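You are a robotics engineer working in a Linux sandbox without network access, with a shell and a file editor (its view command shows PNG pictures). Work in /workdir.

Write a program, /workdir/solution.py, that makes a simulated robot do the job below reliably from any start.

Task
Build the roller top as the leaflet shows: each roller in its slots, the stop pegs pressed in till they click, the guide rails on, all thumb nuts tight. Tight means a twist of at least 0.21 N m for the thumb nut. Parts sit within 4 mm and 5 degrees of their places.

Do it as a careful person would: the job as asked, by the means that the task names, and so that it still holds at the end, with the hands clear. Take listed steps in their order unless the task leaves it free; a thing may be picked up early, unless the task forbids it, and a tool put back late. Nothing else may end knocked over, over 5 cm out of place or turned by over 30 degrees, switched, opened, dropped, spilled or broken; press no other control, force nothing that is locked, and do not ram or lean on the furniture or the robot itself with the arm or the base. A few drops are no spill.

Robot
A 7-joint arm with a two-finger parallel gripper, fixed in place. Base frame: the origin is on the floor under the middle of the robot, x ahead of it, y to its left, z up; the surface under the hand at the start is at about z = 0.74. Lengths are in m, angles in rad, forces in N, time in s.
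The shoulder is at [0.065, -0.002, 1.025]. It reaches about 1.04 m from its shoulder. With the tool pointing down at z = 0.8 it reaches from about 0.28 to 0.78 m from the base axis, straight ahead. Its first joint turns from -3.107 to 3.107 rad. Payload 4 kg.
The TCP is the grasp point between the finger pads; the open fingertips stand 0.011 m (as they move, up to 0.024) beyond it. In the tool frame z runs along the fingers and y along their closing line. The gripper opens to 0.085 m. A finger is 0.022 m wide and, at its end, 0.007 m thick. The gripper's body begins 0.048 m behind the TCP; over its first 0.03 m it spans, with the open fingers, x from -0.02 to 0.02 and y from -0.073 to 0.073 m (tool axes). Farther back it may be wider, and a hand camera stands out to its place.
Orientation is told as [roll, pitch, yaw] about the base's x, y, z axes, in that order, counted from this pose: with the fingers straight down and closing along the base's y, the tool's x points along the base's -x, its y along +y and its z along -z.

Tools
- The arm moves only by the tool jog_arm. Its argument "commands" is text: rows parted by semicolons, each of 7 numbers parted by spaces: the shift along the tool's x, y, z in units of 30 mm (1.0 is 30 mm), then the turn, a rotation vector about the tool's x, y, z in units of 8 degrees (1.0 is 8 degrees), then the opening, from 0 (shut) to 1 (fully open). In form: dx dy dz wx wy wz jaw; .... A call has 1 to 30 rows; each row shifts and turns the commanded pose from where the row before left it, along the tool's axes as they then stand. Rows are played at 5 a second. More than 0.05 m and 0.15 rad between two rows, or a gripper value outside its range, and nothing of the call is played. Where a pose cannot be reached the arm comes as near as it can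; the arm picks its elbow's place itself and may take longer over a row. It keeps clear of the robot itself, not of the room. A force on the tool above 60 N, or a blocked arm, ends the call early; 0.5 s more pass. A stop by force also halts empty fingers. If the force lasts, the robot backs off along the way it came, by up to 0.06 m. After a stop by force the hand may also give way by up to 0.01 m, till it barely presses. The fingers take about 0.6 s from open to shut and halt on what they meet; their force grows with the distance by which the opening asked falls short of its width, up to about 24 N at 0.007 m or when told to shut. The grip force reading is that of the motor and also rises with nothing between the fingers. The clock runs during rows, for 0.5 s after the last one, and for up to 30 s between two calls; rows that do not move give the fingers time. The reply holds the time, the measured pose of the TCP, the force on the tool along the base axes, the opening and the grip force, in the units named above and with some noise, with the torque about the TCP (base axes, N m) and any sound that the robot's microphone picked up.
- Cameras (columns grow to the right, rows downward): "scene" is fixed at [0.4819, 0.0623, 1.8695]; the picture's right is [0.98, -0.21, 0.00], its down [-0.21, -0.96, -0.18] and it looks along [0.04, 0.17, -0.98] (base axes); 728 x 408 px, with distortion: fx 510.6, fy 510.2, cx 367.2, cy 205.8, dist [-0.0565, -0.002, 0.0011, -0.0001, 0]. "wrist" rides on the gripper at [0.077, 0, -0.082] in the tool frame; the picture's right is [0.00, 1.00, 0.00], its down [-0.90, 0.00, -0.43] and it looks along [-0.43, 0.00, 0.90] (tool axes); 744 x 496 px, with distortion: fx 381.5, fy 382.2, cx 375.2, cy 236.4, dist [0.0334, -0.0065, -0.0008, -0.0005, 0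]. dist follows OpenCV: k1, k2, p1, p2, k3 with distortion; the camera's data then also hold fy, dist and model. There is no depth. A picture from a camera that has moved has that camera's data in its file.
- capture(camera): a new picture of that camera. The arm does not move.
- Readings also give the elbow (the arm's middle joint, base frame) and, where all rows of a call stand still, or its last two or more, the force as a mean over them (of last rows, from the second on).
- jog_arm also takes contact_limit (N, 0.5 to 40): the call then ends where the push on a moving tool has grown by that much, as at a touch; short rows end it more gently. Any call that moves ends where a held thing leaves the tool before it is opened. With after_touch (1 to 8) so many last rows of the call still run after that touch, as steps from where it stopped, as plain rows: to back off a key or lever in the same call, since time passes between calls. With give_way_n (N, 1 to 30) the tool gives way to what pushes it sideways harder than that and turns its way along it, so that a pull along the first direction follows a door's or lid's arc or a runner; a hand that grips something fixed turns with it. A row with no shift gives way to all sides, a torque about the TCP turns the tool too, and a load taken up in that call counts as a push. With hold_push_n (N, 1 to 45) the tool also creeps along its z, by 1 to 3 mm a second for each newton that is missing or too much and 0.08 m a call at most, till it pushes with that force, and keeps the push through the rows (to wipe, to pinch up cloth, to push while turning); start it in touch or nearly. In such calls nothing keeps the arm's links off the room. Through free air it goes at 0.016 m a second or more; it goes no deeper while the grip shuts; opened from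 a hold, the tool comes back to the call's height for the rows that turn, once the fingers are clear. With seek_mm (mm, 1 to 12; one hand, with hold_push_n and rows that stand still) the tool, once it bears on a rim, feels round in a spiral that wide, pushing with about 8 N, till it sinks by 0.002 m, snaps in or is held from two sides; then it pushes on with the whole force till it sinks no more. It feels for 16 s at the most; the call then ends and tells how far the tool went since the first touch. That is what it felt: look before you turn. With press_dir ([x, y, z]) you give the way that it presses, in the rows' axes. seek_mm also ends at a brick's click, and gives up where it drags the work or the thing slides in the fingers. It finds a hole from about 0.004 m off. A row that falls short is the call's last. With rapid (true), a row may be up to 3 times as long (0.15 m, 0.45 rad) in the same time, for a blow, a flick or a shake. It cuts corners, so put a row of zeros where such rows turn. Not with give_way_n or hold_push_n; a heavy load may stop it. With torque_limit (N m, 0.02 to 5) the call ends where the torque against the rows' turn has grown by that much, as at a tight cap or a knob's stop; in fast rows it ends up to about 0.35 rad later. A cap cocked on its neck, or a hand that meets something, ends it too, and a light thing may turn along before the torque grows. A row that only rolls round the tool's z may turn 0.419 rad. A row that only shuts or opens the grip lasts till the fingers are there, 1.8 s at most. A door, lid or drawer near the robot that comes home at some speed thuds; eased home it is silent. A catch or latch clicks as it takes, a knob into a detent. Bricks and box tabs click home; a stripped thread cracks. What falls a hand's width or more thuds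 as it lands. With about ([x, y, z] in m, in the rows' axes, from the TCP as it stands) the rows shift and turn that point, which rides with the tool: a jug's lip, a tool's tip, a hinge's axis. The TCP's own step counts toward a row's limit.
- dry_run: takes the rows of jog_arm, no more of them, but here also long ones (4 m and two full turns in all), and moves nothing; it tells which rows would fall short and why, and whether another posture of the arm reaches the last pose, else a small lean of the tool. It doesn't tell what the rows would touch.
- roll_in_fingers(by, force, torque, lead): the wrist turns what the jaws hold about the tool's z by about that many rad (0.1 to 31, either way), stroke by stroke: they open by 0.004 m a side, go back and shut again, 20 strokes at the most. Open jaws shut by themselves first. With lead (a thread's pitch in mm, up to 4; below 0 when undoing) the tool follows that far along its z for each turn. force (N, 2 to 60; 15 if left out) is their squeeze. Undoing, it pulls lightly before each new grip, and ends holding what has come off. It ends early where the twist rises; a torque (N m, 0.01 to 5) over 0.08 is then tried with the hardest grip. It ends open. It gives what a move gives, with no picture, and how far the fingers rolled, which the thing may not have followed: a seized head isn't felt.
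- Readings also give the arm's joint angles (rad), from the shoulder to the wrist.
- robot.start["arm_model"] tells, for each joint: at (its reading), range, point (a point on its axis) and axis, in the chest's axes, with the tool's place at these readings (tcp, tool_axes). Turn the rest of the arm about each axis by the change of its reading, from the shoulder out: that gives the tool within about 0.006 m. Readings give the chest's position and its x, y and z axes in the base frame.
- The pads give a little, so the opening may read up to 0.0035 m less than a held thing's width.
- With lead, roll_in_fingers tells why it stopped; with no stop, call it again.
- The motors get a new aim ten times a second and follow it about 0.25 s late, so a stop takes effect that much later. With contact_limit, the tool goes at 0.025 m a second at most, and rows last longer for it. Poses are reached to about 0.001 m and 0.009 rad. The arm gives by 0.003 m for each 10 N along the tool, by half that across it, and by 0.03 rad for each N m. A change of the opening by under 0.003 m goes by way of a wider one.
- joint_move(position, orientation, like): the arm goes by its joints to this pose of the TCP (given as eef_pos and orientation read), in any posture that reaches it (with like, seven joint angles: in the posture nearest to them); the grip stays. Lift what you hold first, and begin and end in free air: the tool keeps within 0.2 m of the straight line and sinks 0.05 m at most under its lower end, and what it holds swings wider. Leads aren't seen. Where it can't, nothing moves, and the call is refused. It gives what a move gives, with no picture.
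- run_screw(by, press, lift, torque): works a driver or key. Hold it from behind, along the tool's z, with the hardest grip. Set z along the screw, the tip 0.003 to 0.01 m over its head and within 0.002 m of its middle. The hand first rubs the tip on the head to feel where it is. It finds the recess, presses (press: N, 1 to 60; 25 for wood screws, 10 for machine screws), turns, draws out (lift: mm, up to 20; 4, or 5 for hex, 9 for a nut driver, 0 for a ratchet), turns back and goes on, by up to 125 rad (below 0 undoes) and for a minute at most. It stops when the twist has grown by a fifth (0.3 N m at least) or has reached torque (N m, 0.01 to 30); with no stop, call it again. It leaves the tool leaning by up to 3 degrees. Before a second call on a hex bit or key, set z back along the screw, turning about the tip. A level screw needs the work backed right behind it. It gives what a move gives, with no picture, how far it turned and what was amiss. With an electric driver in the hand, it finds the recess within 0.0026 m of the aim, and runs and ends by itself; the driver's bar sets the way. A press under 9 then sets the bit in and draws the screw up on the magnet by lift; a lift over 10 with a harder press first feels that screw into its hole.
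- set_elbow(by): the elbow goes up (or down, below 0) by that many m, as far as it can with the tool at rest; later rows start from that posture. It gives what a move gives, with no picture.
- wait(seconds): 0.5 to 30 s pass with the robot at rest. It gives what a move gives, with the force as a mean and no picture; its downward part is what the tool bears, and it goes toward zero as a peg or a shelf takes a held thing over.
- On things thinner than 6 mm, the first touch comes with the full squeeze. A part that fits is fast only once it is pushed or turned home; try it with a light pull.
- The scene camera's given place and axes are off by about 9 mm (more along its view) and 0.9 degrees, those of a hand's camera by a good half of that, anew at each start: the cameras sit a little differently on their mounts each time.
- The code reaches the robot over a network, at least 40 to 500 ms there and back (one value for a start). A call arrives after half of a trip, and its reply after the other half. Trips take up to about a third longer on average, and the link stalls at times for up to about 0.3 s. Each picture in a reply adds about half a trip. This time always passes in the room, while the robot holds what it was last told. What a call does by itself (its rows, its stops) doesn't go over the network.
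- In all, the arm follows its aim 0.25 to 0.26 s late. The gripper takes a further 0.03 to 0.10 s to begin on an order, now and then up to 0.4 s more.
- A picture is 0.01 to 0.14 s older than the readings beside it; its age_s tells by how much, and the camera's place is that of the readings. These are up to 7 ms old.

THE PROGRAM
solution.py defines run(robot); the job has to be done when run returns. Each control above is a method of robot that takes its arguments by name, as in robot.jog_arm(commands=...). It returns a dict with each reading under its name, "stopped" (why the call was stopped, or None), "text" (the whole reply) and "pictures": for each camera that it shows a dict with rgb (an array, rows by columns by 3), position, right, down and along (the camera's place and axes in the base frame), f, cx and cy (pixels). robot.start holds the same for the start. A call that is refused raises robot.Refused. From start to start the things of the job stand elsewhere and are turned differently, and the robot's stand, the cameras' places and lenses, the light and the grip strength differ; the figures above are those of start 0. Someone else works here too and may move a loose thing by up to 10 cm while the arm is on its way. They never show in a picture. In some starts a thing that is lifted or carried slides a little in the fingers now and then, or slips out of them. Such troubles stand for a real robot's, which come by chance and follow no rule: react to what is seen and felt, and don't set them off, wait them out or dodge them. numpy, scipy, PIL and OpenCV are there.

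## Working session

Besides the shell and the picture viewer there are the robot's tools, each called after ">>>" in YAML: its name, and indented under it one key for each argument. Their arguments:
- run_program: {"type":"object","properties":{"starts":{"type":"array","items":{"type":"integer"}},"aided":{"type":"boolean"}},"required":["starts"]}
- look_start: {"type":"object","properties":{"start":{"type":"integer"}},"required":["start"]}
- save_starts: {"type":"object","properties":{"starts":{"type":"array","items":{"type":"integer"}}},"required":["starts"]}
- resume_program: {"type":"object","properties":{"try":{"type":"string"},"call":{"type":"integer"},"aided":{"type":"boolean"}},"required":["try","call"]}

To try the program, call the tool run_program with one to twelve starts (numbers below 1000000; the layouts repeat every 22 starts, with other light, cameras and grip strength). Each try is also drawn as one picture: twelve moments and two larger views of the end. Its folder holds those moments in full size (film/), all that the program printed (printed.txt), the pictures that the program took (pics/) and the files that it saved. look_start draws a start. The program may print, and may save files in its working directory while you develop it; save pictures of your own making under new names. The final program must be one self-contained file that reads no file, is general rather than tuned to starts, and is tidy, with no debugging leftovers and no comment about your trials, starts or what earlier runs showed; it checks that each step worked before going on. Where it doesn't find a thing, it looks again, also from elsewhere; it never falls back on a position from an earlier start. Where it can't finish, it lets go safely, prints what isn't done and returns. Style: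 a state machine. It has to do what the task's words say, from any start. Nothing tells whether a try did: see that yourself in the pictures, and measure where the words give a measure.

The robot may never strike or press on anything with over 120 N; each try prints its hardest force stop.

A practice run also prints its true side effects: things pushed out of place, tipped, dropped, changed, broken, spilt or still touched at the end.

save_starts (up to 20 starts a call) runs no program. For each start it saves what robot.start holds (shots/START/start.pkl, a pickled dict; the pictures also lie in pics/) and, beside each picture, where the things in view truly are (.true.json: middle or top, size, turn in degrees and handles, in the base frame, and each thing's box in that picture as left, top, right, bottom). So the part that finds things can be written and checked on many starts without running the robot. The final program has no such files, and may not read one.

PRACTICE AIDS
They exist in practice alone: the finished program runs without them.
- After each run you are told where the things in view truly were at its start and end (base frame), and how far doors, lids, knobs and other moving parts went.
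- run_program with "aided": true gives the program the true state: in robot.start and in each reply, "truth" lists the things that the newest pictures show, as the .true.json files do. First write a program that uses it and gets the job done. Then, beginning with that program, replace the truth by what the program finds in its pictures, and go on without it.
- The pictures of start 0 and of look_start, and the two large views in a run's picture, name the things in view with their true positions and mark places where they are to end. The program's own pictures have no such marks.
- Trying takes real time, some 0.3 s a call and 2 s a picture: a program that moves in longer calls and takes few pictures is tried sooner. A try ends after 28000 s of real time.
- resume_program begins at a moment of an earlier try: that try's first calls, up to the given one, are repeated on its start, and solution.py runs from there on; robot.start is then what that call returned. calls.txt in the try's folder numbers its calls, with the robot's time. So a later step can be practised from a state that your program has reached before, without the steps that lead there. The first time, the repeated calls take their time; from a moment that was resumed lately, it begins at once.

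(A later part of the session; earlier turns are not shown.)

```bash
cd /workdir && cat dev/p4_plan.py dev/dbg.py dev/x_collect.py dev/t8.py dev/t2.py dev/truth.py
```

```text
# ---------------------------------------------------------------------------------- planning

RAIL_GRIP_OFFSET = 0.052    # brings a hole of the held rail into the picture
HEADINGS = np.linspace(0, 2 * np.pi, 24, endpoint=False)


@dataclass(eq=False)
class Seat:
    name: str
    kind: Kind
    local: np.ndarray
    filled: bool = False
    fast: bool = False


def make_seats():
    seats = [Seat(f"slot {k + 1}", BRAKE if k in BRAKE_SLOTS else PLAIN,
                  pose((x, 0, SLOT_FLOOR + ROLLER_PIN_R), turn(Z * np.pi / 2))) for k, x in enumerate(SLOT_X)]
    for side, s in (("left", 1), ("right", -1)):
        seats.append(Seat(f"the {side} hole", PEG, pose((HOLE_X, s * HOLE_Y, PEG_SEAT_Z))))
        seats.append(Seat(f"the {side} wall", RAIL, pose((0, s * STUD_Y, WALL_TOP + RAIL_R))))
        seats += [Seat(f"the {end} {side} stud", NUT, pose((x, s * STUD_Y, WALL_TOP + 2 * RAIL_R + NUT_HALF)))
                  for end, x in (("front", STUD_X), ("rear", -STUD_X))]
    return seats


def strain(tool):
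    """How awkward it is for the arm to work at this pose and a little above it."""
    stretch, lean, bend = posture(tool)
    highest, twist = posture(shifted(tool, 0.035 * Z))[0], abs(polar(tool)[3])
    if stretch < NEAREST or max(stretch, highest) > REACH or twist > MOST_TWIST:
        return np.inf
    return 0.05 * twist + 0.6 * ramp(twist, 2.1, MOST_TWIST) + ramp(bend, 0.45, 0.0) + ramp(lean, 0.35, 0.1) + \
        0.2 * ramp(highest, REACH - 0.015, REACH)


def crowding(tool, opening, solids):
    """How near the hand comes to things."""
    points = carry(tool, hand_points(round(opening, 3)))
    gaps = np.array([solid.distance(points).min() for solid in solids] + [1.0])
    return (1.5 * ramp(gaps, 0.010, 0.0) ** 2 + 800 * np.maximum(0.001 - gaps, 0)).sum()


def lowered(point, axes, opening, floor):
    """The pose with the tool's axis through the point and the lowest corner of a fingertip at floor."""
    droop = PAD_HALF * abs(axes[2, 0]) + (opening / 2 + 0.0075) * abs(axes[2, 1])
    beyond = (point[2] - droop - floor) / -axes[2, 2]
    return pose(point + (beyond - TIP) * axes[:, 2], axes)


def grasps(part):
    """Yields the ways to take hold of a part: (cost, pose of the tool, opening on the way down)."""
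    kind, place = part.kind, part.place
    floor = place[2, 3] - kind.low
    if kind in ROLLERS:
        for side, pitch, roll, along, room in itertools.product(
                (0, np.pi), (-0.2, 0, 0.15, 0.3, 0.45, 0.6, 0.75), (0, -0.08, 0.08, -0.16, 0.16, -0.24, 0.24),
                (0, -0.022), (0.018, 0.010)):
            ahead = place[:3, :3] @ turn(Z * side)
            tool = lowered(place[:3, 3] + along * ahead[:, 0], ahead @ tool_axes(0, pitch, roll), kind.width + room, floor)
            yield abs(pitch) + 5 * abs(roll) + 15 * abs(along) + 40 * (0.018 - room), tool, kind.width + room
    elif kind is RAIL:
        for side, pitch, along, room in itertools.product(
                (0, np.pi), (0, 0.1, 0.2, 0.3), (RAIL_GRIP_OFFSET, 0.07, 0.03, 0), (0.018, 0.010, 0.006)):
            ahead = place[:3, :3] @ turn(Z * side)
            tool = lowered(place[:3, 3] + along * ahead[:, 0], ahead @ tool_axes(0, pitch), kind.width + room, floor)
            yield 2 * pitch + 0.8 * (along != RAIL_GRIP_OFFSET) + 40 * (0.018 - room), tool, kind.width + room
    else:
        middle = place[:3, 3] + Z * (0.011 if kind is PEG else 0.0015)
        for heading, pitch, room in itertools.product(HEADINGS, (-0.2, 0, 0.1, 0.2, 0.3, 0.4, 0.5, 0.6), (0.018, 0.010)):
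            tool = lowered(middle, tool_axes(heading, pitch), kind.width + room, floor)
            yield 2.5 * abs(pitch) + 40 * (0.018 - room), tool, kind.width + room


def in_hand(tool, part):
    """The part's pose in the tool frame, once the closing pads have squared it up."""
    held = inverse(tool) @ part.place
    if part.kind.long:
        x = unit(held[:3, 0] * (1, 0, 1))
        x *= np.sign(x[0])
    else:
        x = np.cross(-Y, unit(held[:3, 2] * (1, 0, 1)))
    return pose(held[:3, 3] * (1, 0, 1), np.c_[x, -Y, np.cross(x, -Y)])


def placings(kind, held, target, solids):
    """The poses of the tool that bring the held part onto the target, as (cost, pose)."""
    found = []
    for angle in (0, np.pi) if kind.long else HEADINGS:
        tool = target @ pose(axes=turn(Z * angle)) @ inverse(held)
        cost = strain(shifted(tool, Z * max(kind.entry - 0.02, 0)))
        if cost < np.inf:
            found.append((cost + crowding(tool, kind.width + 0.005, solids), tool))
    return found


def nearest_placing(kind, options, tool):
    """The best of the placings, given that the part has to be swung there from the tool's pose."""
    twist = polar(tool)[3]
    weight = 0.5 if kind is RAIL else 0.1
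    return min(((cost + weight * abs(polar(goal)[3] - twist), goal) for cost, goal in options),
               key=lambda option: option[0], default=(np.inf, None))


@dataclass
class Job:
    """One part on its way to one seat."""
    part: Part
    seat: Seat
    grasp: np.ndarray
    opening: float
    held: np.ndarray
    goal: np.ndarray
    cost: float
    misses: int = 0


def plan(part, seats, frame, near_part, near_seat):
    """The best grasp of a part and seat for it, or None if the arm can reach none."""
    ways = sorted(((cost + strain(tool), tool, opening) for cost, tool, opening in grasps(part)), key=lambda w: w[0])
    best, known = None, {}
    for cost, tool, opening in ways:
        bound = best.cost if best else 20.0
        if cost >= bound:
            break
        cost += crowding(tool, opening, near_part)
        held = in_hand(tool, part)
        for seat in seats if cost < bound else ():
            key = (seat, (np.round(held * 500) + 0.0).tobytes())
            if key not in known:
                known[key] = placings(part.kind, held, frame @ seat.local, near_seat)
            more, goal = nearest_placing(part.kind, known[key], tool)
            if cost + more < bound:
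                best = Job(part, seat, tool, opening, held, goal, cost + more)
                bound = best.cost
    return best


# DEBUG
import pickle, time
_L = open('log.txt', 'w')
_NOW = [0.0]
def _f(x):
    if isinstance(x, (float, np.floating)): return '%.4g' % x if abs(x) < 1 else '%.2f' % x
    if isinstance(x, np.ndarray): return '[' + ' '.join(_f(v) for v in x.round(4).ravel()) + ']'
    if isinstance(x, (list, tuple)): return '(' + ' '.join(_f(v) for v in x) + ')'
    return str(x)
def log(*a):
    print('%6.1f' % _NOW[0], *[_f(x) for x in a], file=_L, flush=True)
def trace(arm, limits):
    r = arm.reply; _NOW[0] = r['time_s']
    log('      .', limits or '', np.array(r['eef_pos']), 'e', (between(arm.aim, arm.tool) * 1e3).round(1), 'F', arm.force.round(1), 'T', np.array(r['wrist_torque']), 'o', r['opening'], r['grasp_force'], r.get('heard', ''), (r['stopped'] or '')[:110])
_N = [0]
def keep(view, reply, builder):
    _N[0] += 1
    job = builder.job
    pickle.dump(dict(picture={k: v for k, v in view.picture.items() if k != 'rgb'}, png=cv2.imencode('.png', view.picture['rgb'][:, :, ::-1])[1], tool=view.tool, opening=view.opening,
                     mount=builder.mount, tint=builder.tint, frame=builder.frame, truth=reply.get('truth'), held=job and job.held, kind=job and job.part.kind.name,
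                     place=job and job.part.place, filled=[s.filled for s in builder.seats]), open('v%03d.pkl' % _N[0], 'wb'))
    log('picture', _N[0])
    _T[0] = reply.get('truth') or []
_T = [[]]
def near(kind, place):
    ts = [t for t in _T[0] if t['name'] == kind.name]
    if not ts: return ''
    t = min(ts, key=lambda t: np.linalg.norm(t['centre'] - place[:3, 3]))
    return 'true-est', ((t['centre'] - place[:3, 3]) * 1e3).round(1), t['yaw'], t.get('tilt')

import pickle
def work_azimuth(picture):
    view = View(picture, table_tint([picture]))
    yellow, seen, grid = view.from_above(view.colour("yellow"), around(0, 0, TABLE_Z + RAIL_R), 0.8, 0.004)
    points = grid[(yellow * seen > 0.5) & (np.linalg.norm(grid[..., :2] - SHOULDER[:2], axis=-1) < 0.8)]
    return azimuth_of(np.median(points, axis=0)) if len(points) > 40 else None

def run(robot):
    arm = Arm(robot)
    az = work_azimuth(robot.start["pictures"]["scene"])
    print('az', az)
    out = {}
    def cap(name):
        r = robot.capture(camera='wrist'); r['last'] = {k: v for k, v in arm.reply.items() if k not in ('pictures', 'truth')}
        out[name] = r
        return r
    side = 1 if azimuth_of(arm.tool[:3, 3]) > az else -1
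    T = []
    for i, d in enumerate((side * 0.66, 0, -side * 0.66)):
        arm.travel(viewpoint(around(az + d, 0.56, TABLE_Z), 0.5, az + d), 1.0)
        T += cap('s%d' % i)['truth']
    f = [t for t in T if 'frame' in t['name']][0]
    F = pose((*f['centre'][:2], TABLE_Z), turn(Z * np.radians(f['yaw'])))
    a = azimuth_of(F[:3, 3])
    for i, (x, dist, rel, pitch) in enumerate([(0, .26, 0, .6), (.1, .19, -1.2, .2), (-.1, .19, -1.2, .2), (-.1, .19, 0.0, 0.0), (.1, .19, 1.2, .2), (-.1, .19, 1.2, .5), (0, .24, 2.4, .1)]):
        arm.travel(viewpoint(carry(F, (x, 0, 0.02)), dist, a + rel, pitch), 0.87)
        cap('c%d' % i)
    h = yaw_of(F) + np.pi / 2
    if abs(wrap(h - a)) > np.pi / 2: h += np.pi
    arm.travel(within_reach(pose(F[:3, 3] + 0.22 * Z - 0.03 * np.array([np.cos(h), np.sin(h), 0]), tool_axes(h, 1.0))), 0.9)
    cap('l')
    print([round(v['last']['joint angles'][2], 2) for v in out.values()], arm.reply['time_s'])
    pickle.dump(out, open('views.pkl', 'wb'))
import sys; sys.path.insert(0,'/workdir/dev')
for f in ('p1_head','p2_find','p3_arm','p4_plan'): exec(open(f'/workdir/dev/{f}.py').read())
from truth import things
import time
K={k.name:k for k in BUILD_ORDER}
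for s in map(int,sys.argv[1:]):
    T=things(s); f=[t for t in T if 'frame' in t['name']][0]; F=pose((*f['centre'][:2],.74),turn(Z*np.radians(f['yaw'])))
    parts=[]
    for t in T:
        if t['name'] in K:
            p=Part(K[t['name']],pose(t['centre'],turn(Z*np.radians(t['yaw']+90*('roller' in t['name']))*K[t['name']].long)))
            if all(apart(p.place,q.place)>.01 for q in parts): parts.append(p)
    seats=make_seats(); out=[]; t0=time.time()
    for kind in BUILD_ORDER:
        for p in sorted([p for p in parts if p.kind is kind],key=lambda p:-radius_of(p.place[:3,3])):
            free=[x for x in seats if x.kind is kind and not x.filled]
            if not free: break
            fixed=frame_solids(F)+[x.kind.solid(F@x.local) for x in seats if x.filled]
            j=plan(p,free,F,[q for q in fixed+[q.solid for q in parts if q is not p] if apart(q.place,p.place)<max(q.half)+.2],fixed)
            if j is None: out.append(kind.name[:2]+' NONE'); continue
            j.seat.filled=True; parts.remove(p); a=polar(j.grasp); b=polar(j.goal)
            if j.cost>1: out.append('%s r%.2f c%.1f t%.1f p%.2f r%.2f o%d>t%.1f %s'%(kind.name[:2],a[1],j.cost,a[3],a[4],a[5],j.opening*1e3,b[3],j.seat.name.replace('the ','')))
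    print(s,round(time.time()-t0),' | '.join(out))
import sys,pickle,time; sys.path.insert(0,'/workdir/dev')
src=open('/workdir/dev/p1_head.py').read()+open('/workdir/dev/p3_arm.py').read()
exec(src)
from mont import mont
np.set_printoptions(precision=1,suppress=True,linewidth=200)
S=[44,45,46,47,48,49,50,51,57,60,64]
def load(s): return pickle.load(open(f'/workdir/runs/010_start{s}/views.pkl','rb'))
def toolof(l): return pose(l['eef_pos'],Rotation.from_euler('xyz',l['orientation']).as_matrix()@UPRIGHT)
def truth(o):
    T=[]
    for v in o.values():
        for t in v['truth']:
            if not any(np.allclose(t['centre'],u['centre'],atol=.002) for u in T): T.append(t)
    return T
def prep(s):
    o=load(s); tint=table_tint([o[k]['pictures']['wrist'] for k in ('s0','s1','s2')])
    T=truth(o); f=[t for t in T if 'frame' in t['name']][0]; F0=pose((*f['centre'][:2],.74),turn(Z*np.radians(f['yaw'])))
    V={k:View(o[k]['pictures']['wrist'],tint,toolof(o[k]['last']),CAMERA_IN_TOOL,.085,20) for k in o}
    try: m,F=pickle.load(open(f'/workdir/dev/cal{s}.pkl','rb'))
    except (FileNotFoundError,ValueError):
        vs=[V[k] for k in ('s1','c0','c1','c3','c4','c5')]
        m,F=calibrate(vs,[fit([v],FRAME,F0,(.014,.014,.01,.015,.015,.03)).place for v in vs],CAMERA_IN_TOOL)
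        pickle.dump((m,F),open(f'/workdir/dev/cal{s}.pkl','wb'))
    for v in V.values(): v.set_mount(m)
    return V,m,F,T
COL={'red':(0,0,255),'blue':(255,0,0),'yellow':(0,220,255),'grey':(255,255,255),'dark':(255,0,255),'wood':(0,90,150),'table':(60,110,60)}
def classes(v):
    im=sum(v.colour(k)[...,None]*np.array(c) for k,c in COL.items())*v.open[...,None]
    return np.uint8(np.clip(im,0,255))
if __name__=='__main__':
    ims=[]
    for s in S:
        V,m,F,T=prep(s); print(s,between(CAMERA_IN_TOOL,m)*1e3,F[:3,3]*1e3)
        if s in (44,47,51,64): ims+=[V['s0'].picture['rgb'][:,:,::-1],classes(V['s0']),classes(V['s2'])]
    mont(ims,'/workdir/dev/v/a.png',3,.85)
import json,numpy as np
def things(s):
    T=[]
    for ss in (s,s+22):
        for c in ('scene','wrist'):
            try: W=json.load(open(f'/workdir/shots/{ss}/pics/000_{c}.true.json'))['things']
            except FileNotFoundError: continue
            for w in W:
                if not any(t['centre']==w['centre'] for t in T): T.append(w)
    return T
```

```bash
cd /workdir && ls runs && ls runs/00[6-9]* && ls dev/v | head -30; cat dev/pp.sh; cat dev/mont.py
```

```text
003_start7
004_start19
006_start7
007_start7
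008_start7
009_start0
009_start22
010_start44
010_start45
010_start46
010_start47
010_start48
010_start49
010_start50
010_start51
010_start57
010_start60
010_start63
010_start64
011_start63
runs/006_start7:
calls.txt
d0.pkl
d1.pkl
d10.pkl
d11.pkl
d12.pkl
d13.pkl
d14.pkl
d2.pkl
d3.pkl
d4.pkl
d5.pkl
d6.pkl
d7.pkl
d8.pkl
d9.pkl
film
film.png
pics
printed.txt
s0.pkl
solution.py

runs/007_start7:
calls.txt
film
film.png
p0_a.pkl
p0_b.pkl
p0_c.pkl
p0_d.pkl
p0_e.pkl
p1_a.pkl
p1_b.pkl
p1_c.pkl
p1_d.pkl
p1_e.pkl
pics
printed.txt
r0_a.pkl
r0_b.pkl
r0_c.pkl
r0_d.pkl
r1_a.pkl
r1_b.pkl
r1_c.pkl
r1_d.pkl
r2_a.pkl
r2_b.pkl
r2_c.pkl
r2_d.pkl
r3_a.pkl
r3_b.pkl
r3_c.pkl
r3_d.pkl
r4_a.pkl
r4_b.pkl
r4_c.pkl
r4_d.pkl
r5_a.pkl
r5_b.pkl
r5_c.pkl
r5_d.pkl
r6_a.pkl
r6_b.pkl
r6_c.pkl
r6_d.pkl
s0.pkl
s1.pkl
solution.py

runs/008_start7:
calls.txt
film
film.png
g0_a.pkl
g0_b.pkl
g0_c.pkl
g0_d.pkl
g0_e.pkl
g1_a.pkl
g1_b.pkl
g1_c.pkl
g1_d.pkl
g1_e.pkl
n0_a.pkl
n0_b.pkl
n0_c.pkl
n0_d.pkl
n0_e0.pkl
n0_e1.pkl
n0_e2.pkl
n0_f.pkl
pics
printed.txt
s1.pkl
solution.py

runs/009_start0:
calls.txt
film
film.png
l0.pkl
l1.pkl
l2.pkl
l3.pkl
n_a.pkl
n_c.pkl
n_d.pkl
n_e0.pkl
n_e2.pkl
n_e4.pkl
n_e6.pkl
pics
printed.txt
s0.pkl
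s1.pkl
s2.pkl
s3.pkl
solution.py

runs/009_start22:
calls.txt
film
film.png
l0.pkl
l1.pkl
l2.pkl
l3.pkl
n_a.pkl
n_c.pkl
n_d.pkl
n_e0.pkl
n_e2.pkl
n_e4.pkl
n_e6.pkl
pics
printed.txt
s0.pkl
s1.pkl
s2.pkl
s3.pkl
solution.py
a.png
all_a.png
all_b.png
b.png
c.png
leaf.png
m0.png
m1.png
m2.png
m3.png
z0.png
#!/bin/bash
sed -e "s/{'mean force': \[[^]]*\]}//" -e "s/stopped in row[^{]*{/{/" -e "s/'stopped in row \([0-9]*\)': .\(.\{25\}\)[^}]*}/STOP \1 \2}/" $1/printed.txt
import sys,cv2,numpy as np,pickle
def ld(f):
    if f.endswith('.pkl'):
        r=pickle.load(open(f,'rb')); return list(r['pictures'].values())[0]['rgb'][:,:,::-1]
    return cv2.imread(f)
def mont(ims,out,cols=2,sc=1.0):
    h=max(i.shape[0] for i in ims);w=max(i.shape[1] for i in ims)
    ims=[cv2.copyMakeBorder(np.ascontiguousarray(i),0,h-i.shape[0],0,w-i.shape[1],0) for i in ims]
    while len(ims)%cols: ims.append(ims[0]*0)
    m=np.vstack([np.hstack(ims[i:i+cols]) for i in range(0,len(ims),cols)])
    cv2.imwrite(out,cv2.resize(m,None,fx=sc,fy=sc,interpolation=cv2.INTER_AREA if sc<1 else cv2.INTER_CUBIC))
if __name__=='__main__':
    ims=[]
    for f in sys.argv[4:]:
        i=ld(f).copy(); cv2.putText(i,f.split('/')[-1][:-4],(4,18),0,.6,(0,0,255),2); ims.append(i)
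    mont(ims,sys.argv[1],int(sys.argv[2]),float(sys.argv[3]))
```

View /workdir/start0/pics/000_scene.png

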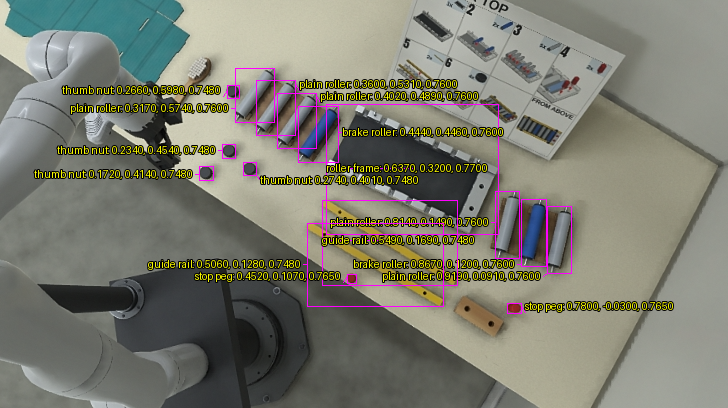

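```bash
cd /workdir && sed -n '/^def run/,$p' runs/008_start7/solution.py; bash dev/pp.sh runs/008_start7 | cut -c1-260 | tail -45
```

```text
def run(robot):
    a=A(robot,.4)
    for i,(x,y,h,s,off) in enumerate([(.3695,.190,-44.5,1,0),(.3315,.166,-48.05,-1,40)]):
        h=np.radians(h);R=Rh(h); p=np.array([x,y,.769])+R[:,0]*off/1000
        a.go(p+.13*EZ,R,jaw=.4); a.cap('g%d_a'%i)
        a.go(p+.03*EZ,R); a.fine(p+.03*EZ,R)
        a.go(a.cp-.03*EZ,contact_limit=8); a.grip(0); along=(a.p-p)@R[:,0]; dz=a.p[2]-.74
        a.go(p+.1*EZ,R); a.cap('g%d_b'%i)
        R=Rh(FY); p=F(off+along*1000,72.5*s,61)+dz*EZ
        a.go(p+.03*EZ,R); a.go(p+.004*EZ,R); a.fine(p+.004*EZ,R); a.cap('g%d_c'%i); print('touch z',p[2],'seat z',p[2]-.026)
        a.go(a.cp-.034*EZ,contact_limit=3)
        if a.p[2]>p[2]-.02:
            a.go(a.cp,still=5,hold_push_n=10,seek_mm=4)
        a.cap('g%d_d'%i)
        a.grip(.03); a.go(p+.06*EZ,R); a.cap('g%d_e'%i)
    for i,(x,y,sx,sy) in enumerate([(.193,.373,-1,-1)]):
        R=Rh(FY+np.pi/2); p=np.array([x,y,.7655])
        a.go(a.cp+.05*EZ)
        a.go(p+.08*EZ,R,jaw=.55); a.cap('n%d_a'%i)
        a.go(p+.02*EZ,R); a.fine(p+.02*EZ,R)
        a.go(a.cp-.02*EZ,contact_limit=8); a.grip(0); dz=a.p[2]-.74; a.go(p+.1*EZ,R); a.cap('n%d_b'%i)
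        p=F(128*sx,72.5*sy,61)+dz*EZ
        a.go(p+.03*EZ,R); a.go(p+.004*EZ,R); a.fine(p+.004*EZ,R); a.cap('n%d_c'%i); print('touch z',p[2],'seat z',p[2]-.010)
        a.go(a.cp-.016*EZ,contact_limit=3)
        a.go(a.cp,still=5,hold_push_n=5,seek_mm=3); a.cap('n%d_d'%i)
        for k in range(3):
            a.last=robot.roll_in_fingers(by=12,force=20,torque=.3,lead=1.0); a.show('roll'); a.cap('n%d_e%d'%(i,k))
            if a.last['stopped']: break
        print(a.last['text'])
        a.sync(); a.jaw=.5; a.go(a.cp+.06*EZ);  a.cap('n%d_f'%i)
    a.cap('s1','scene')
go 275.0 p [0.532, 0.3323, 0.8888] e [-0.9 -0.7 -0.4] [-1. -1. -1.] F [0.3, -0.1, 0.3] T [0.0, -0.02, -0.02] o 0.0302 0.0 q7 -1.332  
go 278.0 p [0.3575, 0.1356, 0.8996] e [-0.7 -0.7  0.6] [-4. -1.  4.] F [0.4, 0.0, -0.5] T [-0.02, -0.01, 0.01] o 0.0339 0.1 q7 -1.178  
go 279.9 p [0.3565, 0.1379, 0.799] e [-1.7  1.6  0. ] [-5. -0.  4.] F [-0.7, 0.7, 0.7] T [-0.01, 0.01, -0.01] o 0.0339 0.1 q7 -1.093  
  fine 1 [-0.2  0.   0. ] [-4. -1.  4.]
go 283.3 p [0.3603, 0.1352, 0.768] e [ 0.8  0.1 -1. ] [-5. -0.  4.] F [-0.9, 0.1, 0.0] T [0.04, -0.01, -0.01] o 0.0339 0.0 q7 -1.056  
grip 284.4 p [0.3605, 0.1352, 0.7683] e [ 1.   0.1 -0.7] [-4. -1.  4.] F [0.7, -0.4, -0.4] T [-0.02, 0.05, 0.0] o 0.0162 37.4 q7 -1.056  
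go 286.1 p [0.3583, 0.1375, 0.8677] e [ 0.1  1.2 -1.3] [-5. -0.  4.] F [-0.6, 0.6, -0.3] T [-0.02, 0.01, -0.01] o 0.0162 38.1 q7 -1.15  
go 288.2 p [0.4557, 0.2028, 0.859] e [-0.2 -0.3 -0.3] [-1. -4. -1.] F [-0.8, -0.3, -0.8] T [-0.02, -0.02, -0.01] o 0.0162 38.1 q7 -1.157  
go 289.5 p [0.4562, 0.2028, 0.8329] e [ 0.3 -0.3 -0.4] [-1. -4. -1.] F [0.6, 0.1, -0.9] T [-0.02, -0.01, 0.0] o 0.0162 37.7 q7 -1.145  
  fine 0 [ 0.3 -0.3 -0.4] [-1. -4. -1.]
touch z 0.8292999999999999 seat z 0.8032999999999999
go 292.0 p [0.4567, 0.2037, 0.8021] e [0.8 0.6 2.8] [-1. -4.  1.] F [0.3, -1.0, 0.1] T [-0.06, 0.2, 0.33] o 0.0162 38.3 q7 -1.131 {STOP 2 the force on the tool cha}
grip 293.4 p [0.4566, 0.2037, 0.8021] e [-0.1  0.   0. ] [0. 0. 0.] F [-0.6, 0.5, -0.9] T [0.01, 0.02, 0.03] o 0.0302 0.2 q7 -1.131  
go 295.0 p [0.4552, 0.204, 0.8883] e [-0.7  0.9 -1. ] [-1. -4.  1.] F [-0.2, -0.1, 0.7] T [0.02, 0.01, 0.0] o 0.0302 0.1 q7 -1.171  
go 296.8 p [0.4545, 0.2032, 0.9389] e [-1.4  0.1 -0.4] [-1. -4.  1.] F [0.4, -0.5, -0.2] T [0.01, 0.01, 0.0] o 0.0302 0.1 q7 -1.19  
go 300.3 p [0.1935, 0.3735, 0.8446] e [ 0.5  0.5 -0.9] [ 3. -3. -2.] F [-0.1, 0.0, -0.3] T [-0.01, 0.01, 0.0] o 0.0473 0.1 q7 -0.641  
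go 302.0 p [0.1934, 0.3725, 0.7867] e [ 0.4 -0.5  1.2] [-1.  1. -2.] F [0.0, 0.0, -0.6] T [0.0, -0.02, 0.0] o 0.0473 0.1 q7 -0.674  
  fine 1 [0.2 0.1 0. ] [-1.  1. -2.]
go 305.0 p [0.1933, 0.373, 0.7643] e [ 0.6 -0.4 -0.4] [ 0.  0. -2.] F [-0.8, -0.8, -0.4] T [0.03, -0.04, 0.04] o 0.0473 0.0 q7 -0.686  
grip 306.6 p [0.1933, 0.373, 0.7643] e [ 0.6 -0.4 -0.4] [ 0.  0. -2.] F [0.2, -0.6, -0.6] T [-0.03, -0.01, -0.02] o 0.028 38.3 q7 -0.686  
go 308.3 p [0.193, 0.3725, 0.8666] e [ 0.  -0.5  1.1] [ 0.  0. -2.] F [-1.2, 0.1, 0.0] T [0.02, -0.02, 0.03] o 0.028 37.3 q7 -0.623  
go 310.6 p [0.3403, 0.3279, 0.856] e [0.8 0.6 0.7] [ 0.  0. -2.] F [0.3, 0.8, -0.3] T [-0.02, 0.02, -0.01] o 0.028 37.8 q7 -0.258  
go 311.9 p [0.3397, 0.3285, 0.8296] e [0.2 1.2 0.3] [ 0.  0. -2.] F [-0.5, -0.4, 0.0] T [0.02, -0.05, -0.03] o 0.028 37.7 q7 -0.272  
  fine 1 [-0.2 -0.   0.3] [ 0.  0. -2.]
touch z 0.8252999999999999 seat z 0.8152999999999999
go 314.7 p [0.3401, 0.3268, 0.8199] e [0.8 0.3 6.8] [ 1.  4. -2.] F [0.4, 0.6, 0.7] T [0.04, 0.06, -0.01] o 0.028 37.3 q7 -0.271 {STOP 2 the force on the tool cha}
go 321.0 p [0.34, 0.3268, 0.8199] e [-0.1  0.   0. ] [ 3. -3.  5.] F [-0.2, -0.1, -0.3] T [-0.01, -0.02, -0.02] o 0.028 37.3 q7 -0.269 {'mean force': [0.37, -0.92, 4.75], 'the tool went since the first touch': [0.0, 0.0, 0.0], STOP 6 it sank and bears again, }
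roll 369.6 p [0.3397, 0.3269, 0.8191] e [-0.3  0.1 -0.8] [   15.     7. -2572.] F [-0.9, 0.9, -0.2] T [0.0, -0.01, -0.04] o 0.0417 0.1 q7 -2.199  {'mean force': [0.02, 0.25, -0.28], 'fingers rolled': 12.008, 'strokes': 5}
roll 427.9 p [0.3403, 0.3265, 0.8178] e [ 0.3 -0.3 -2.1] [ 5.00e+00  1.00e+00 -2.01e+03] F [0.2, 0.5, 0.2] T [-0.04, 0.01, 0.02] o 0.0421 0.0 q7 -1.724  {'mean force': [0.13, 0.12, 0.07], 'fingers rolled': 12.008, 'strokes': 5}
roll 487.4 p [0.3393, 0.3271, 0.818] e [-0.7  0.3 -1.9] [   10.    -3. -1449.] F [0.2, 0.0, -0.2] T [-0.01, -0.01, -0.01] o 0.0421 0.1 q7 -1.29  {'mean force': [0.03, 0.29, 0.01], 'fingers rolled': 12.008, 'strokes': 6}
time_s: 487.4
eef_pos: [0.3393, 0.3271, 0.818]
orientation: [-0.012, 0.005, 2.448]
ft_force: [0.2, 0.0, -0.2]
mean force: [0.03, 0.29, 0.01]
wrist_torque: [-0.01, -0.01, -0.01]
opening: 0.0421
grasp_force: 0.1
joint angles: [1.089, 0.597, 0.325, 1.901, -0.283, 0.675, -1.29]
elbow: [0.1739, 0.2094, 1.3731]
chest position: [0.0002, 0.0, 1.0249]
chest axes: [[1.0, 0.0, 0.0], [0.0, 1.0, 0.0], [0.0, 0.0, 1.0]]
fingers rolled: 12.008
strokes: 6
go 489.1 p [0.3397, 0.3272, 0.8777] e [ 0.4  0.1 -0.3] [0. 0. 0.] F [-0.1, 0.4, -0.3] T [0.01, -0.02, 0.03] o 0.0421 0.1 q7 -1.34  
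```

```bash
cd /workdir && sed -n '/^def run/,$p' runs/009_start0/solution.py; bash dev/pp.sh runs/009_start0 | cut -c1-250 | tail -50
```

```text
def run(robot):
    global FO,FY,EX,EY
    FO=np.array([.637,.32,.74]);FY=np.radians(-38)
    EX=np.array([np.cos(FY),np.sin(FY),0]);EY=np.array([-np.sin(FY),np.cos(FY),0])
    mode=int(abs(robot.start['pictures']['scene']['position'][0]-.4819)>1e-3 or abs(robot.start['pictures']['scene']['f']-510.6)>.1 or robot.start['ft_force']!=[-0.2, -0.2, 0.4])
    print('mode',mode,time.time())
    a=A(robot)
    a.go([.3,.4,.95],Rh(np.pi-.3)); a.go([.3,.4,.9],Rh(1.2))
    th=np.radians(24 if mode==0 else 13)
    h0=.002+.011*np.sin(th); hm=(h0+.017)/2; L=.024-(hm-h0)/np.cos(th)
    R=Rh(1.2,th); c=np.array([.274,.401,.74+hm]); p=c-L*R[:,2]
    a.go(p+.06*EZ,R,jaw=.55); a.cap('n_a'); a.go(p+.02*EZ,R); a.fine(p+.02*EZ,R)
    a.go(a.cp-.02*EZ,contact_limit=8); a.grip(0); loc=a.R.T@(c-a.p); up=a.R.T@EZ; a.go(p+.12*EZ,R)
    s=F(128,72.5,61); az=np.arctan2(s[1],s[0]-.06)
    R=Rh(az,th); p=s+hm*EZ-R@loc
    a.go(p+.06*EZ-.08*EY,R); a.cap('s0','scene'); a.go(p+.03*EZ,R); a.go(p+.004*EZ,R); a.fine(p+.004*EZ,R); a.cap('n_c'); print('touch z',p[2],a.last['joint angles'])
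    a.go(a.cp-.016*EZ,contact_limit=3)
    a.go(a.cp,still=5,hold_push_n=5,seek_mm=3,press_dir=list(-up)); print(nutinfo(a.cap('n_d'),s)); a.cap('s1','scene')
    c=a.p+a.R@loc; print('c',c,s)
    half=np.radians(50 if mode==0 else 70)
    def arc(u,v,jaw,step,**k):
        n=int(np.ceil(abs(v-u)/step)); rows=[]
        for t in np.linspace(u,v,n+1)[1:]:
            Q=Rh(az-t,th) if mode==0 else R@Rot.from_euler('z',t).as_matrix()
            q=c-Q@loc
            rows.append(list(a.cR.T@(q-a.cp)/.03)+list(np.degrees(Rot.from_matrix(a.cR.T@Q).as_rotvec())/8)+[jaw]); a.cp=q;a.cR=Q
        a.jog(rows,**k); a.show('arc%.1f'%v)
        if a.last['stopped']: a.sync()
        return a.last['stopped']
    st=.14 if mode==0 else .4
    arc(0,half,0,st)
    for i in range(7):
        a.grip(.038); arc(half,-half,a.jaw,st); a.grip(.024); arc(-half,half,a.jaw,st)
        if i%2==0: print(nutinfo(a.cap('n_e%d'%i),s))
    a.grip(.04);a.go(a.cp+.08*EZ)
    a.go(F(0,-60,200),Rh(FY+np.pi/2,.5)); a.cap('l0')
    a.go(F(0,-20,200),Rh(FY+np.pi/2,.9)); a.cap('l1')
    a.go(F(0,-60,200),Rh(FY+np.pi/2,0)); a.cap('s2','scene')
    a.go(F(0,-60,200),Rh(FY,0)); a.cap('s3','scene')
    a.go(F(0,-20,200),Rh(FY+np.pi,0)); a.cap('l2');
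    a.go(F(-100,-110,100),Rh(FY+np.pi,0),jaw=0); a.go(F(-100,-100,40)); a.go(F(0,-100,40)); a.go(F(0,-76,40),step=.003); print(nutinfo(a.cap('l3'),s))
    print(time.time())
go 32.8 p [0.7758, 0.2952, 0.8241] e [-0.3 -0.6  6.2] [-1. -3. -2.] F [0.4, -0.1, 0.3] T [-0.01, 0.03, -0.07] o 0.0275 24.2 q7 0.367 {STOP 2 the force on the tool cha}
go 50.3 p [0.7747, 0.2933, 0.8237] e [-1.1 -1.9 -0.4] [ 25. -28.   6.] F [-2.3, 1.9, 5.6] T [0.11, 0.02, -0.11] o 0.0275 24.1 q7 0.414  {'mean force': [0.82, -0.12, 4.46], 'the tool went since the first touch': [-0.0013, -0.0019, -0.0006]}
[([0.636, 0.319, 0.77], -38.0, 0), ([0.782, 0.297, 0.804], 123.0, 0)]
c [0.78174385 0.29650467 0.80734219] [0.78250083 0.29832611 0.801     ]
arc0.9 53.8 p [0.7753, 0.3001, 0.8238] e [-0.1  0.4 -0.2] [-0. -0.  4.] F [-2.3, 2.5, 5.2] T [0.2, 0.04, 0.03] o 0.0269 23.3 q7 -0.812  
grip 55.5 p [0.7752, 0.3001, 0.8237] e [-0.2  0.4 -0.3] [-0. -0.  2.] F [-0.3, 0.1, -0.4] T [-0.01, 0.01, 0.0] o 0.0375 0.1 q7 -0.81  
arc-0.9 59.0 p [0.7807, 0.284, 0.82] e [ 1.  -5.7 -4. ] [-14.   2.  -5.] F [-0.4, 0.6, 0.2] T [-0.03, -0.01, -0.04] o 0.0375 0.0 q7 1.178  
grip 60.3 p [0.7787, 0.2861, 0.8195] e [-1.  -3.6 -4.5] [-12.   9.   1.] F [-4.9, -0.2, 1.1] T [-0.01, 0.1, 0.02] o 0.0281 11.5 q7 1.176  
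arc0.9 63.8 p [0.773, 0.3016, 0.819] e [-2.4  1.9 -5. ] [-6.  8.  2.] F [-6.2, 3.2, 0.5] T [0.07, 0.1, 0.04] o 0.0281 11.3 q7 -0.848  
[([0.636, 0.319, 0.77], -38.0, 0), ([0.782, 0.297, 0.804], -22.0, 0)]
grip 66.1 p [0.7729, 0.3016, 0.819] e [-2.5  1.9 -5. ] [-5.  7.  3.] F [-0.3, 0.7, -0.3] T [-0.04, 0.02, 0.01] o 0.0385 0.1 q7 -0.846  
arc-0.9 69.6 p [0.7808, 0.2858, 0.82] e [ 1.1 -3.9 -4. ] [-12.   2.  -5.] F [-1.0, 0.3, -0.1] T [-0.05, -0.02, 0.0] o 0.0385 0.0 q7 1.169  
grip 70.8 p [0.7788, 0.2866, 0.821] e [-0.9 -3.1 -3. ] [-10.   8.  -1.] F [-5.9, -0.3, 0.3] T [0.07, 0.15, 0.03] o 0.0282 11.6 q7 1.169  
arc0.9 74.3 p [0.7725, 0.3017, 0.8203] e [-2.9  2.  -3.7] [-8.  9.  5.] F [-5.9, 2.2, 0.3] T [0.1, 0.04, -0.03] o 0.0282 11.6 q7 -0.85  
grip 76.0 p [0.7726, 0.3017, 0.8204] e [-2.8  2.  -3.6] [-6. 11.  2.] F [0.4, -0.5, 0.7] T [-0.01, 0.0, -0.01] o 0.0386 0.0 q7 -0.853  
arc-0.9 79.5 p [0.7819, 0.2847, 0.8223] e [ 2.2 -5.  -1.7] [-6.  4.  2.] F [-0.7, -0.8, 0.7] T [-0.02, -0.03, 0.0] o 0.0386 0.1 q7 1.171  
grip 80.8 p [0.7786, 0.2864, 0.8226] e [-1.1 -3.3 -1.4] [-9.  8. -1.] F [-6.4, -0.8, 2.5] T [0.0, 0.13, 0.09] o 0.0277 8.9 q7 1.166  
arc0.9 84.3 p [0.773, 0.3011, 0.8219] e [-2.4  1.4 -2.1] [-3.  7.  4.] F [-9.0, 1.4, 1.2] T [0.0, 0.16, -0.05] o 0.0274 9.4 q7 -0.86  
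[([0.636, 0.319, 0.77], -38.0, 0), ([0.782, 0.297, 0.803], 140.0, 0)]
grip 86.6 p [0.773, 0.3011, 0.8219] e [-2.4  1.4 -2.1] [-3.  7.  4.] F [-0.7, -0.2, 0.2] T [0.01, 0.0, 0.01] o 0.038 0.0 q7 -0.86  
arc-0.9 90.1 p [0.7827, 0.2866, 0.8244] e [ 3.  -3.1  0.4] [-12.  -1.  -1.] F [-0.1, -0.2, 0.6] T [0.0, 0.03, 0.0] o 0.038 0.0 q7 1.15  
grip 91.4 p [0.7791, 0.2877, 0.8235] e [-0.6 -2.  -0.5] [-8.  6.  4.] F [-5.3, 0.7, 2.0] T [0.0, 0.14, 0.06] o 0.0276 9.5 q7 1.154  
arc0.9 94.9 p [0.7739, 0.3007, 0.823] e [-1.5  1.  -1. ] [-4. 10.  5.] F [-8.3, 2.6, 1.1] T [0.02, 0.1, 0.02] o 0.0276 9.6 q7 -0.864  
grip 96.6 p [0.774, 0.3008, 0.8231] e [-1.4  1.1 -0.9] [-4. 10.  5.] F [-1.0, -0.2, -0.2] T [-0.02, 0.01, -0.04] o 0.0376 0.1 q7 -0.864  
arc-0.9 100.1 p [0.7829, 0.2859, 0.8236] e [ 3.2 -3.8 -0.4] [-7. -1. -1.] F [-0.9, 1.0, -0.1] T [0.0, 0.02, -0.01] o 0.0376 0.1 q7 1.148  
grip 101.4 p [0.779, 0.2873, 0.8243] e [-0.7 -2.4  0.3] [-7.  9.  0.] F [-6.9, -0.9, 1.6] T [0.01, 0.17, 0.09] o 0.0277 9.1 q7 1.143  
arc0.9 104.9 p [0.7747, 0.3006, 0.8237] e [-0.7  0.9 -0.3] [-4. 14. -2.] F [-7.3, 1.6, 0.8] T [0.02, 0.13, -0.03] o 0.0277 9.2 q7 -0.876  
[([0.637, 0.319, 0.77], -38.0, 0), ([0.782, 0.297, 0.803], -59.0, 0)]
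grip 107.2 p [0.7747, 0.3006, 0.8239] e [-0.7  0.9 -0.1] [-4. 14. -2.] F [-0.4, 0.0, -0.5] T [0.0, 0.01, -0.02] o 0.0384 0.0 q7 -0.876  
arc-0.9 110.8 p [0.7838, 0.2867, 0.8257] e [ 4.1 -3.   1.7] [-13.   2.  -4.] F [-0.1, 0.4, 0.3] T [0.0, 0.03, 0.03] o 0.0384 0.1 q7 1.133  
grip 112.1 p [0.7794, 0.2881, 0.8256] e [-0.3 -1.6  1.6] [-9. 11. -1.] F [-5.4, -0.1, 2.1] T [0.0, 0.13, 0.07] o 0.0279 11.5 q7 1.134  
arc0.9 115.7 p [0.7758, 0.3001, 0.8247] e [0.4 0.4 0.7] [-4. 10. -2.] F [-5.7, 0.9, 0.2] T [0.03, 0.08, -0.01] o 0.0275 10.9 q7 -0.887  
grip 117.4 p [0.7758, 0.3001, 0.8248] e [0.4 0.4 0.8] [-3. 12. -2.] F [-0.7, 0.7, -0.7] T [-0.02, 0.03, -0.02] o 0.0379 0.2 q7 -0.888  
arc-0.9 120.9 p [0.7841, 0.2866, 0.8264] e [ 4.4 -3.1  2.4] [-11.   2.   2.] F [-0.2, -0.2, -0.3] T [0.01, -0.01, 0.01] o 0.0379 0.2 q7 1.121  
grip 122.2 p [0.7798, 0.2888, 0.8262] e [ 0.1 -0.9  2.2] [-8. 11.  3.] F [-6.1, 0.3, 1.6] T [0.06, 0.14, 0.06] o 0.0282 10.6 q7 1.115  
arc0.9 125.6 p [0.7768, 0.2995, 0.8257] e [ 1.4 -0.2  1.7] [-6. 13. -0.] F [-7.3, 2.2, 1.4] T [0.06, 0.11, -0.01] o 0.0276 9.9 q7 -0.895  
[([0.637, 0.319, 0.77], -38.0, 0), ([0.782, 0.297, 0.802], 118.0, 0)]
grip 127.9 p [0.7768, 0.2995, 0.8258] e [ 1.4 -0.2  1.8] [-5. 13. -2.] F [1.0, -0.3, -0.3] T [0.02, -0.05, -0.02] o 0.0401 0.1 q7 -0.895  
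go 129.8 p [0.7797, 0.2986, 0.9071] e [ 4.3 -1.1  3.1] [-9.  1. -2.] F [-0.2, -0.1, 0.1] T [-0.01, 0.0, 0.0] o 0.0401 0.1 q7 -0.902  
go 133.3 p [0.605, 0.2725, 0.9431] e [ 4.9 -0.2  3.1] [-11.  -1.  -4.] F [0.1, -0.2, -0.4] T [0.0, 0.01, 0.04] o 0.0401 0.1 q7 0.873  
go 136.0 p [0.6282, 0.3033, 0.9427] e [ 3.5 -0.9  2.7] [-9.  5. -4.] F [-1.0, 0.7, 0.7] T [0.0, 0.01, 0.01] o 0.0401 0.1 q7 1.473  
go 139.5 p [0.6044, 0.2719, 0.9429] e [ 4.3 -0.8  2.9] [-7.  3.  0.] F [-0.5, 0.2, 0.3] T [0.03, 0.01, -0.03] o 0.0401 0.0 q7 0.548  
go 143.8 p [0.6039, 0.2716, 0.9432] e [ 3.8 -1.1  3.2] [-4.  3. -1.] F [0.7, -0.3, -0.3] T [0.04, -0.03, -0.04] o 0.0401 0.1 q7 -0.885  
go 150.3 p [0.6284, 0.3035, 0.9426] e [ 3.7 -0.7  2.6] [-9.  1. -4.] F [0.1, 0.9, -0.3] T [-0.03, 0.01, -0.03] o 0.0401 0.0 q7 1.962  
go 153.1 p [0.4941, 0.293, 0.8439] e [ 3.6 -1.9  3.9] [-9.  1. -6.] F [-0.1, -0.1, 0.4] T [-0.01, 0.01, 0.01] o 0.0 18.3 q7 1.836  
go 154.8 p [0.5004, 0.3001, 0.7836] e [ 3.8 -2.7  3.6] [-9.  1. -6.] F [0.7, -0.6, -0.5] T [0.01, -0.01, -0.02] o 0.0 19.0 q7 1.822  
go 156.7 p [0.5779, 0.2382, 0.7831] e [ 2.5 -3.   3.1] [-9.  1. -6.] F [0.7, -0.8, 0.2] T [0.03, 0.01, -0.01] o 0.0 18.9 q7 1.993  
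go 159.6 p [0.5877, 0.2495, 0.7819] e [ -2.5 -10.6   1.9] [-24.  15. -11.] F [-12.9, -12.0, 4.4] T [-0.1, 0.06, -0.06] o 0.0 18.4 q7 1.976  
[([0.642, 0.325, 0.77], -38.0, 0), ([0.788, 0.302, 0.802], 118.0, 0)]
1797881715.967011
```

```bash
cd /workdir && sed -n '/^def run/,$p' runs/007_start7/solution.py | tail -22; bash dev/pp.sh runs/007_start7 | cut -c1-250 | tail -16; bash dev/pp.sh runs/009_start22 | cut -c1-200 | sed -n 14,30p
```

```text
    a=A(robot)
    a.go([.45,.2,1.0],Rh(FY+np.pi))
    RS=[(.284,.471,30,3),(.712,.109,44,6),(.254,.523,30,2),(.67,.152,44,4),(.224,.575,30,1),(.754,.066,44,5),(.194,.627,30,0)]
    for i,(x,y,h,k) in enumerate(RS):
        tilt=.3 if i==5 else 0
        R=Rh(np.radians(h),tilt); c=np.array([x,y,.760]); p=c-R[:,2]*.012
        a.go(p+.09*EZ,R,jaw=.55); a.cap('r%d_a'%i)
        a.go(p,R,contact_limit=8); a.grip(0); a.go(p+.08*EZ,R); a.cap('r%d_b'%i)
        R=Rh(FY+np.pi/2,tilt); p=F(-150+44*k,0,24.7)-R[:,2]*.012
        a.go(p+.08*EZ,R); a.go(p+.025*EZ,R); a.fine(p+.025*EZ,R); a.cap('r%d_c'%i)
        a.go(a.cp-.03*EZ,contact_limit=4); a.grip(.036); a.go(p+.08*EZ,R); a.cap('r%d_d'%i)
    a.cap('s0','scene')
    for i,(x,y,s) in enumerate([(.62,.043,1),(.698,-.101,-1)]):
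        R=Rh(FY+np.pi/2); p=np.array([x,y,.787])
        a.go(p+.08*EZ,R,jaw=.5); a.cap('p%d_a'%i)
        a.go(p,R,contact_limit=8); a.grip(0); a.go(p+.08*EZ,R); a.cap('p%d_b'%i)
        p=F(158,28*s,27+47)
        a.go(p+.05*EZ,R); a.go(p+.004*EZ,R); a.fine(p+.004*EZ,R); a.cap('p%d_c'%i)
        a.go(a.cp-.025*EZ,contact_limit=3)
        a.go(a.cp,still=5,hold_push_n=25,seek_mm=3); print(a.last['text']); a.cap('p%d_d'%i)
        a.grip(.034); a.go(p+.06*EZ,R); a.cap('p%d_e'%i)
    a.cap('s1','scene')
orientation: [0.005, -0.005, -2.386]
ft_force: [0.1, 0.1, -0.6]
mean force: [-1.48, -1.88, 8.85]
wrist_torque: [-0.06, -0.02, -0.04]
opening: 0.0193
grasp_force: 37.4
joint angles: [0.197, 0.799, -0.15, 1.524, 0.154, 0.833, 0.351]
elbow: [0.3527, 0.0551, 1.3171]
joints allow a turn about the tool's z of: [4.363, -3.316]
the tool went since the first touch: [-0.0001, 0.0, -0.0086]
chest position: [0.0002, 0.0, 1.0249]
chest axes: [[1.0, 0.0, 0.0], [0.0, 1.0, 0.0], [0.0, 0.0, 1.0]]
heard: snap
stopped in row 6: it sank and bears again, or is held from two sides; the commanded pose is now the measured one
grip 240.9 p [0.5678, 0.1482, 0.7978] e [0. 0. 0.] [-0. -0.  2.] F [0.3, -1.0, 0.3] T [0.01, -0.04, -0.01] o 0.0343 0.0 q7 0.351  
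go 242.5 p [0.5666, 0.1492, 0.8744] e [-0.9  0.1  0.4] [-3.  3.  5.] F [1.1, 0.5, 0.7] T [-0.03, -0.04, 0.02] o 0.0343 0.0 q7 0.368  
touch z 0.8287003593886475 [0.356, 1.234, -0.169, 0.44, 0.168, 1.248, -0.038]
go 24.1 p [0.7794, 0.2965, 0.8236] e [ 1.2 -0.4  4.7] [ 0. -0. -1.] F [0.3, 0.9, 1.3] T [-0.01, -0.04, -0.04] o 0.0275 42.1 q7 -0.044 {STOP 2 the force on the tool cha}
go 35.5 p [0.7794, 0.2965, 0.8235] e [ 0.   0.  -0.1] [ 0. -1. -3.] F [1.3, 1.1, 1.1] T [-0.04, 0.02, -0.02] o 0.0273 41.7 q7 -0.045 {'mean force': [0.16, -1.1, 4.18], 'the tool went since the first t
[([0.637, 0.32, 0.77], -38.0, 0), ([0.782, 0.298, 0.804], 124.0, 0)]
c [0.78202562 0.298986   0.80654059] [0.78250083 0.29832611 0.801     ]
arc1.2 37.4 p [0.7789, 0.2962, 0.824] e [ 1.  -0.   0.9] [-5.  3.  0.] F [5.8, 2.5, -0.3] T [-0.43, 0.24, 0.05] o 0.0292 41.6 q7 -1.056  
grip 38.8 p [0.7789, 0.2965, 0.8241] e [1.  0.3 1. ] [-3.  6.  0.] F [-0.2, 0.7, 0.7] T [0.01, 0.0, -0.02] o 0.0381 0.0 q7 -1.056  
arc-1.2 41.8 p [0.7792, 0.2993, 0.8235] e [-0.5  1.2 -0.2] [-4.  2.  2.] F [0.5, -0.6, -0.9] T [-0.05, -0.01, 0.02] o 0.0381 0.1 q7 1.065  
grip 42.8 p [0.7789, 0.2988, 0.8229] e [-0.8  0.7 -0.8] [-3.  5.  2.] F [-2.7, -0.4, -0.5] T [0.0, 0.03, 0.0] o 0.029 27.2 q7 1.068  
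arc1.2 45.7 p [0.7786, 0.2978, 0.8211] e [ 0.7  1.6 -2. ] [-3.  3. -5.] F [6.5, 3.1, -0.1] T [-0.1, 0.04, 0.04] o 0.029 22.6 q7 -1.03  
[([0.637, 0.32, 0.771], -38.0, 0), ([0.782, 0.298, 0.804], -70.0, 0)]
grip 47.2 p [0.7787, 0.2979, 0.8213] e [ 0.8  1.7 -1.8] [-2.  5. -9.] F [-1.0, 0.5, 0.6] T [-0.02, 0.02, 0.01] o 0.0385 0.1 q7 -1.037  
arc-1.2 50.0 p [0.7789, 0.2985, 0.8225] e [-0.8  0.4 -1.2] [ 0. -2.  1.] F [0.5, -0.1, -1.4] T [-0.01, -0.02, 0.03] o 0.0385 0.1 q7 1.054  
grip 51.0 p [0.7787, 0.2978, 0.8233] e [-1.  -0.3 -0.4] [-2. -2. -0.] F [-2.0, -1.6, 0.0] T [0.01, -0.04, -0.01] o 0.0294 23.7 q7 1.052  
arc1.2 53.7 p [0.7799, 0.2954, 0.8231] e [ 2.  -0.8 -0. ] [-11.  -3.  -7.] F [7.1, -0.8, -0.5] T [-0.21, 0.09, 0.0] o 0.0284 22.6 q7 -1.031  
grip 55.1 p [0.7799, 0.2954, 0.8232] e [ 2.  -0.8  0.1] [-11.  -2. -11.] F [0.4, 0.4, 0.9] T [-0.04, 0.0, 0.02] o 0.0375 0.2 q7 -1.038  
arc-1.2 57.9 p [0.7793, 0.297, 0.8227] e [-0.4 -1.1 -1. ] [ 0. -1.  3.] F [-0.3, -1.0, -0.5] T [0.12, -0.03, 0.01] o 0.0375 0.1 q7 1.058  
```

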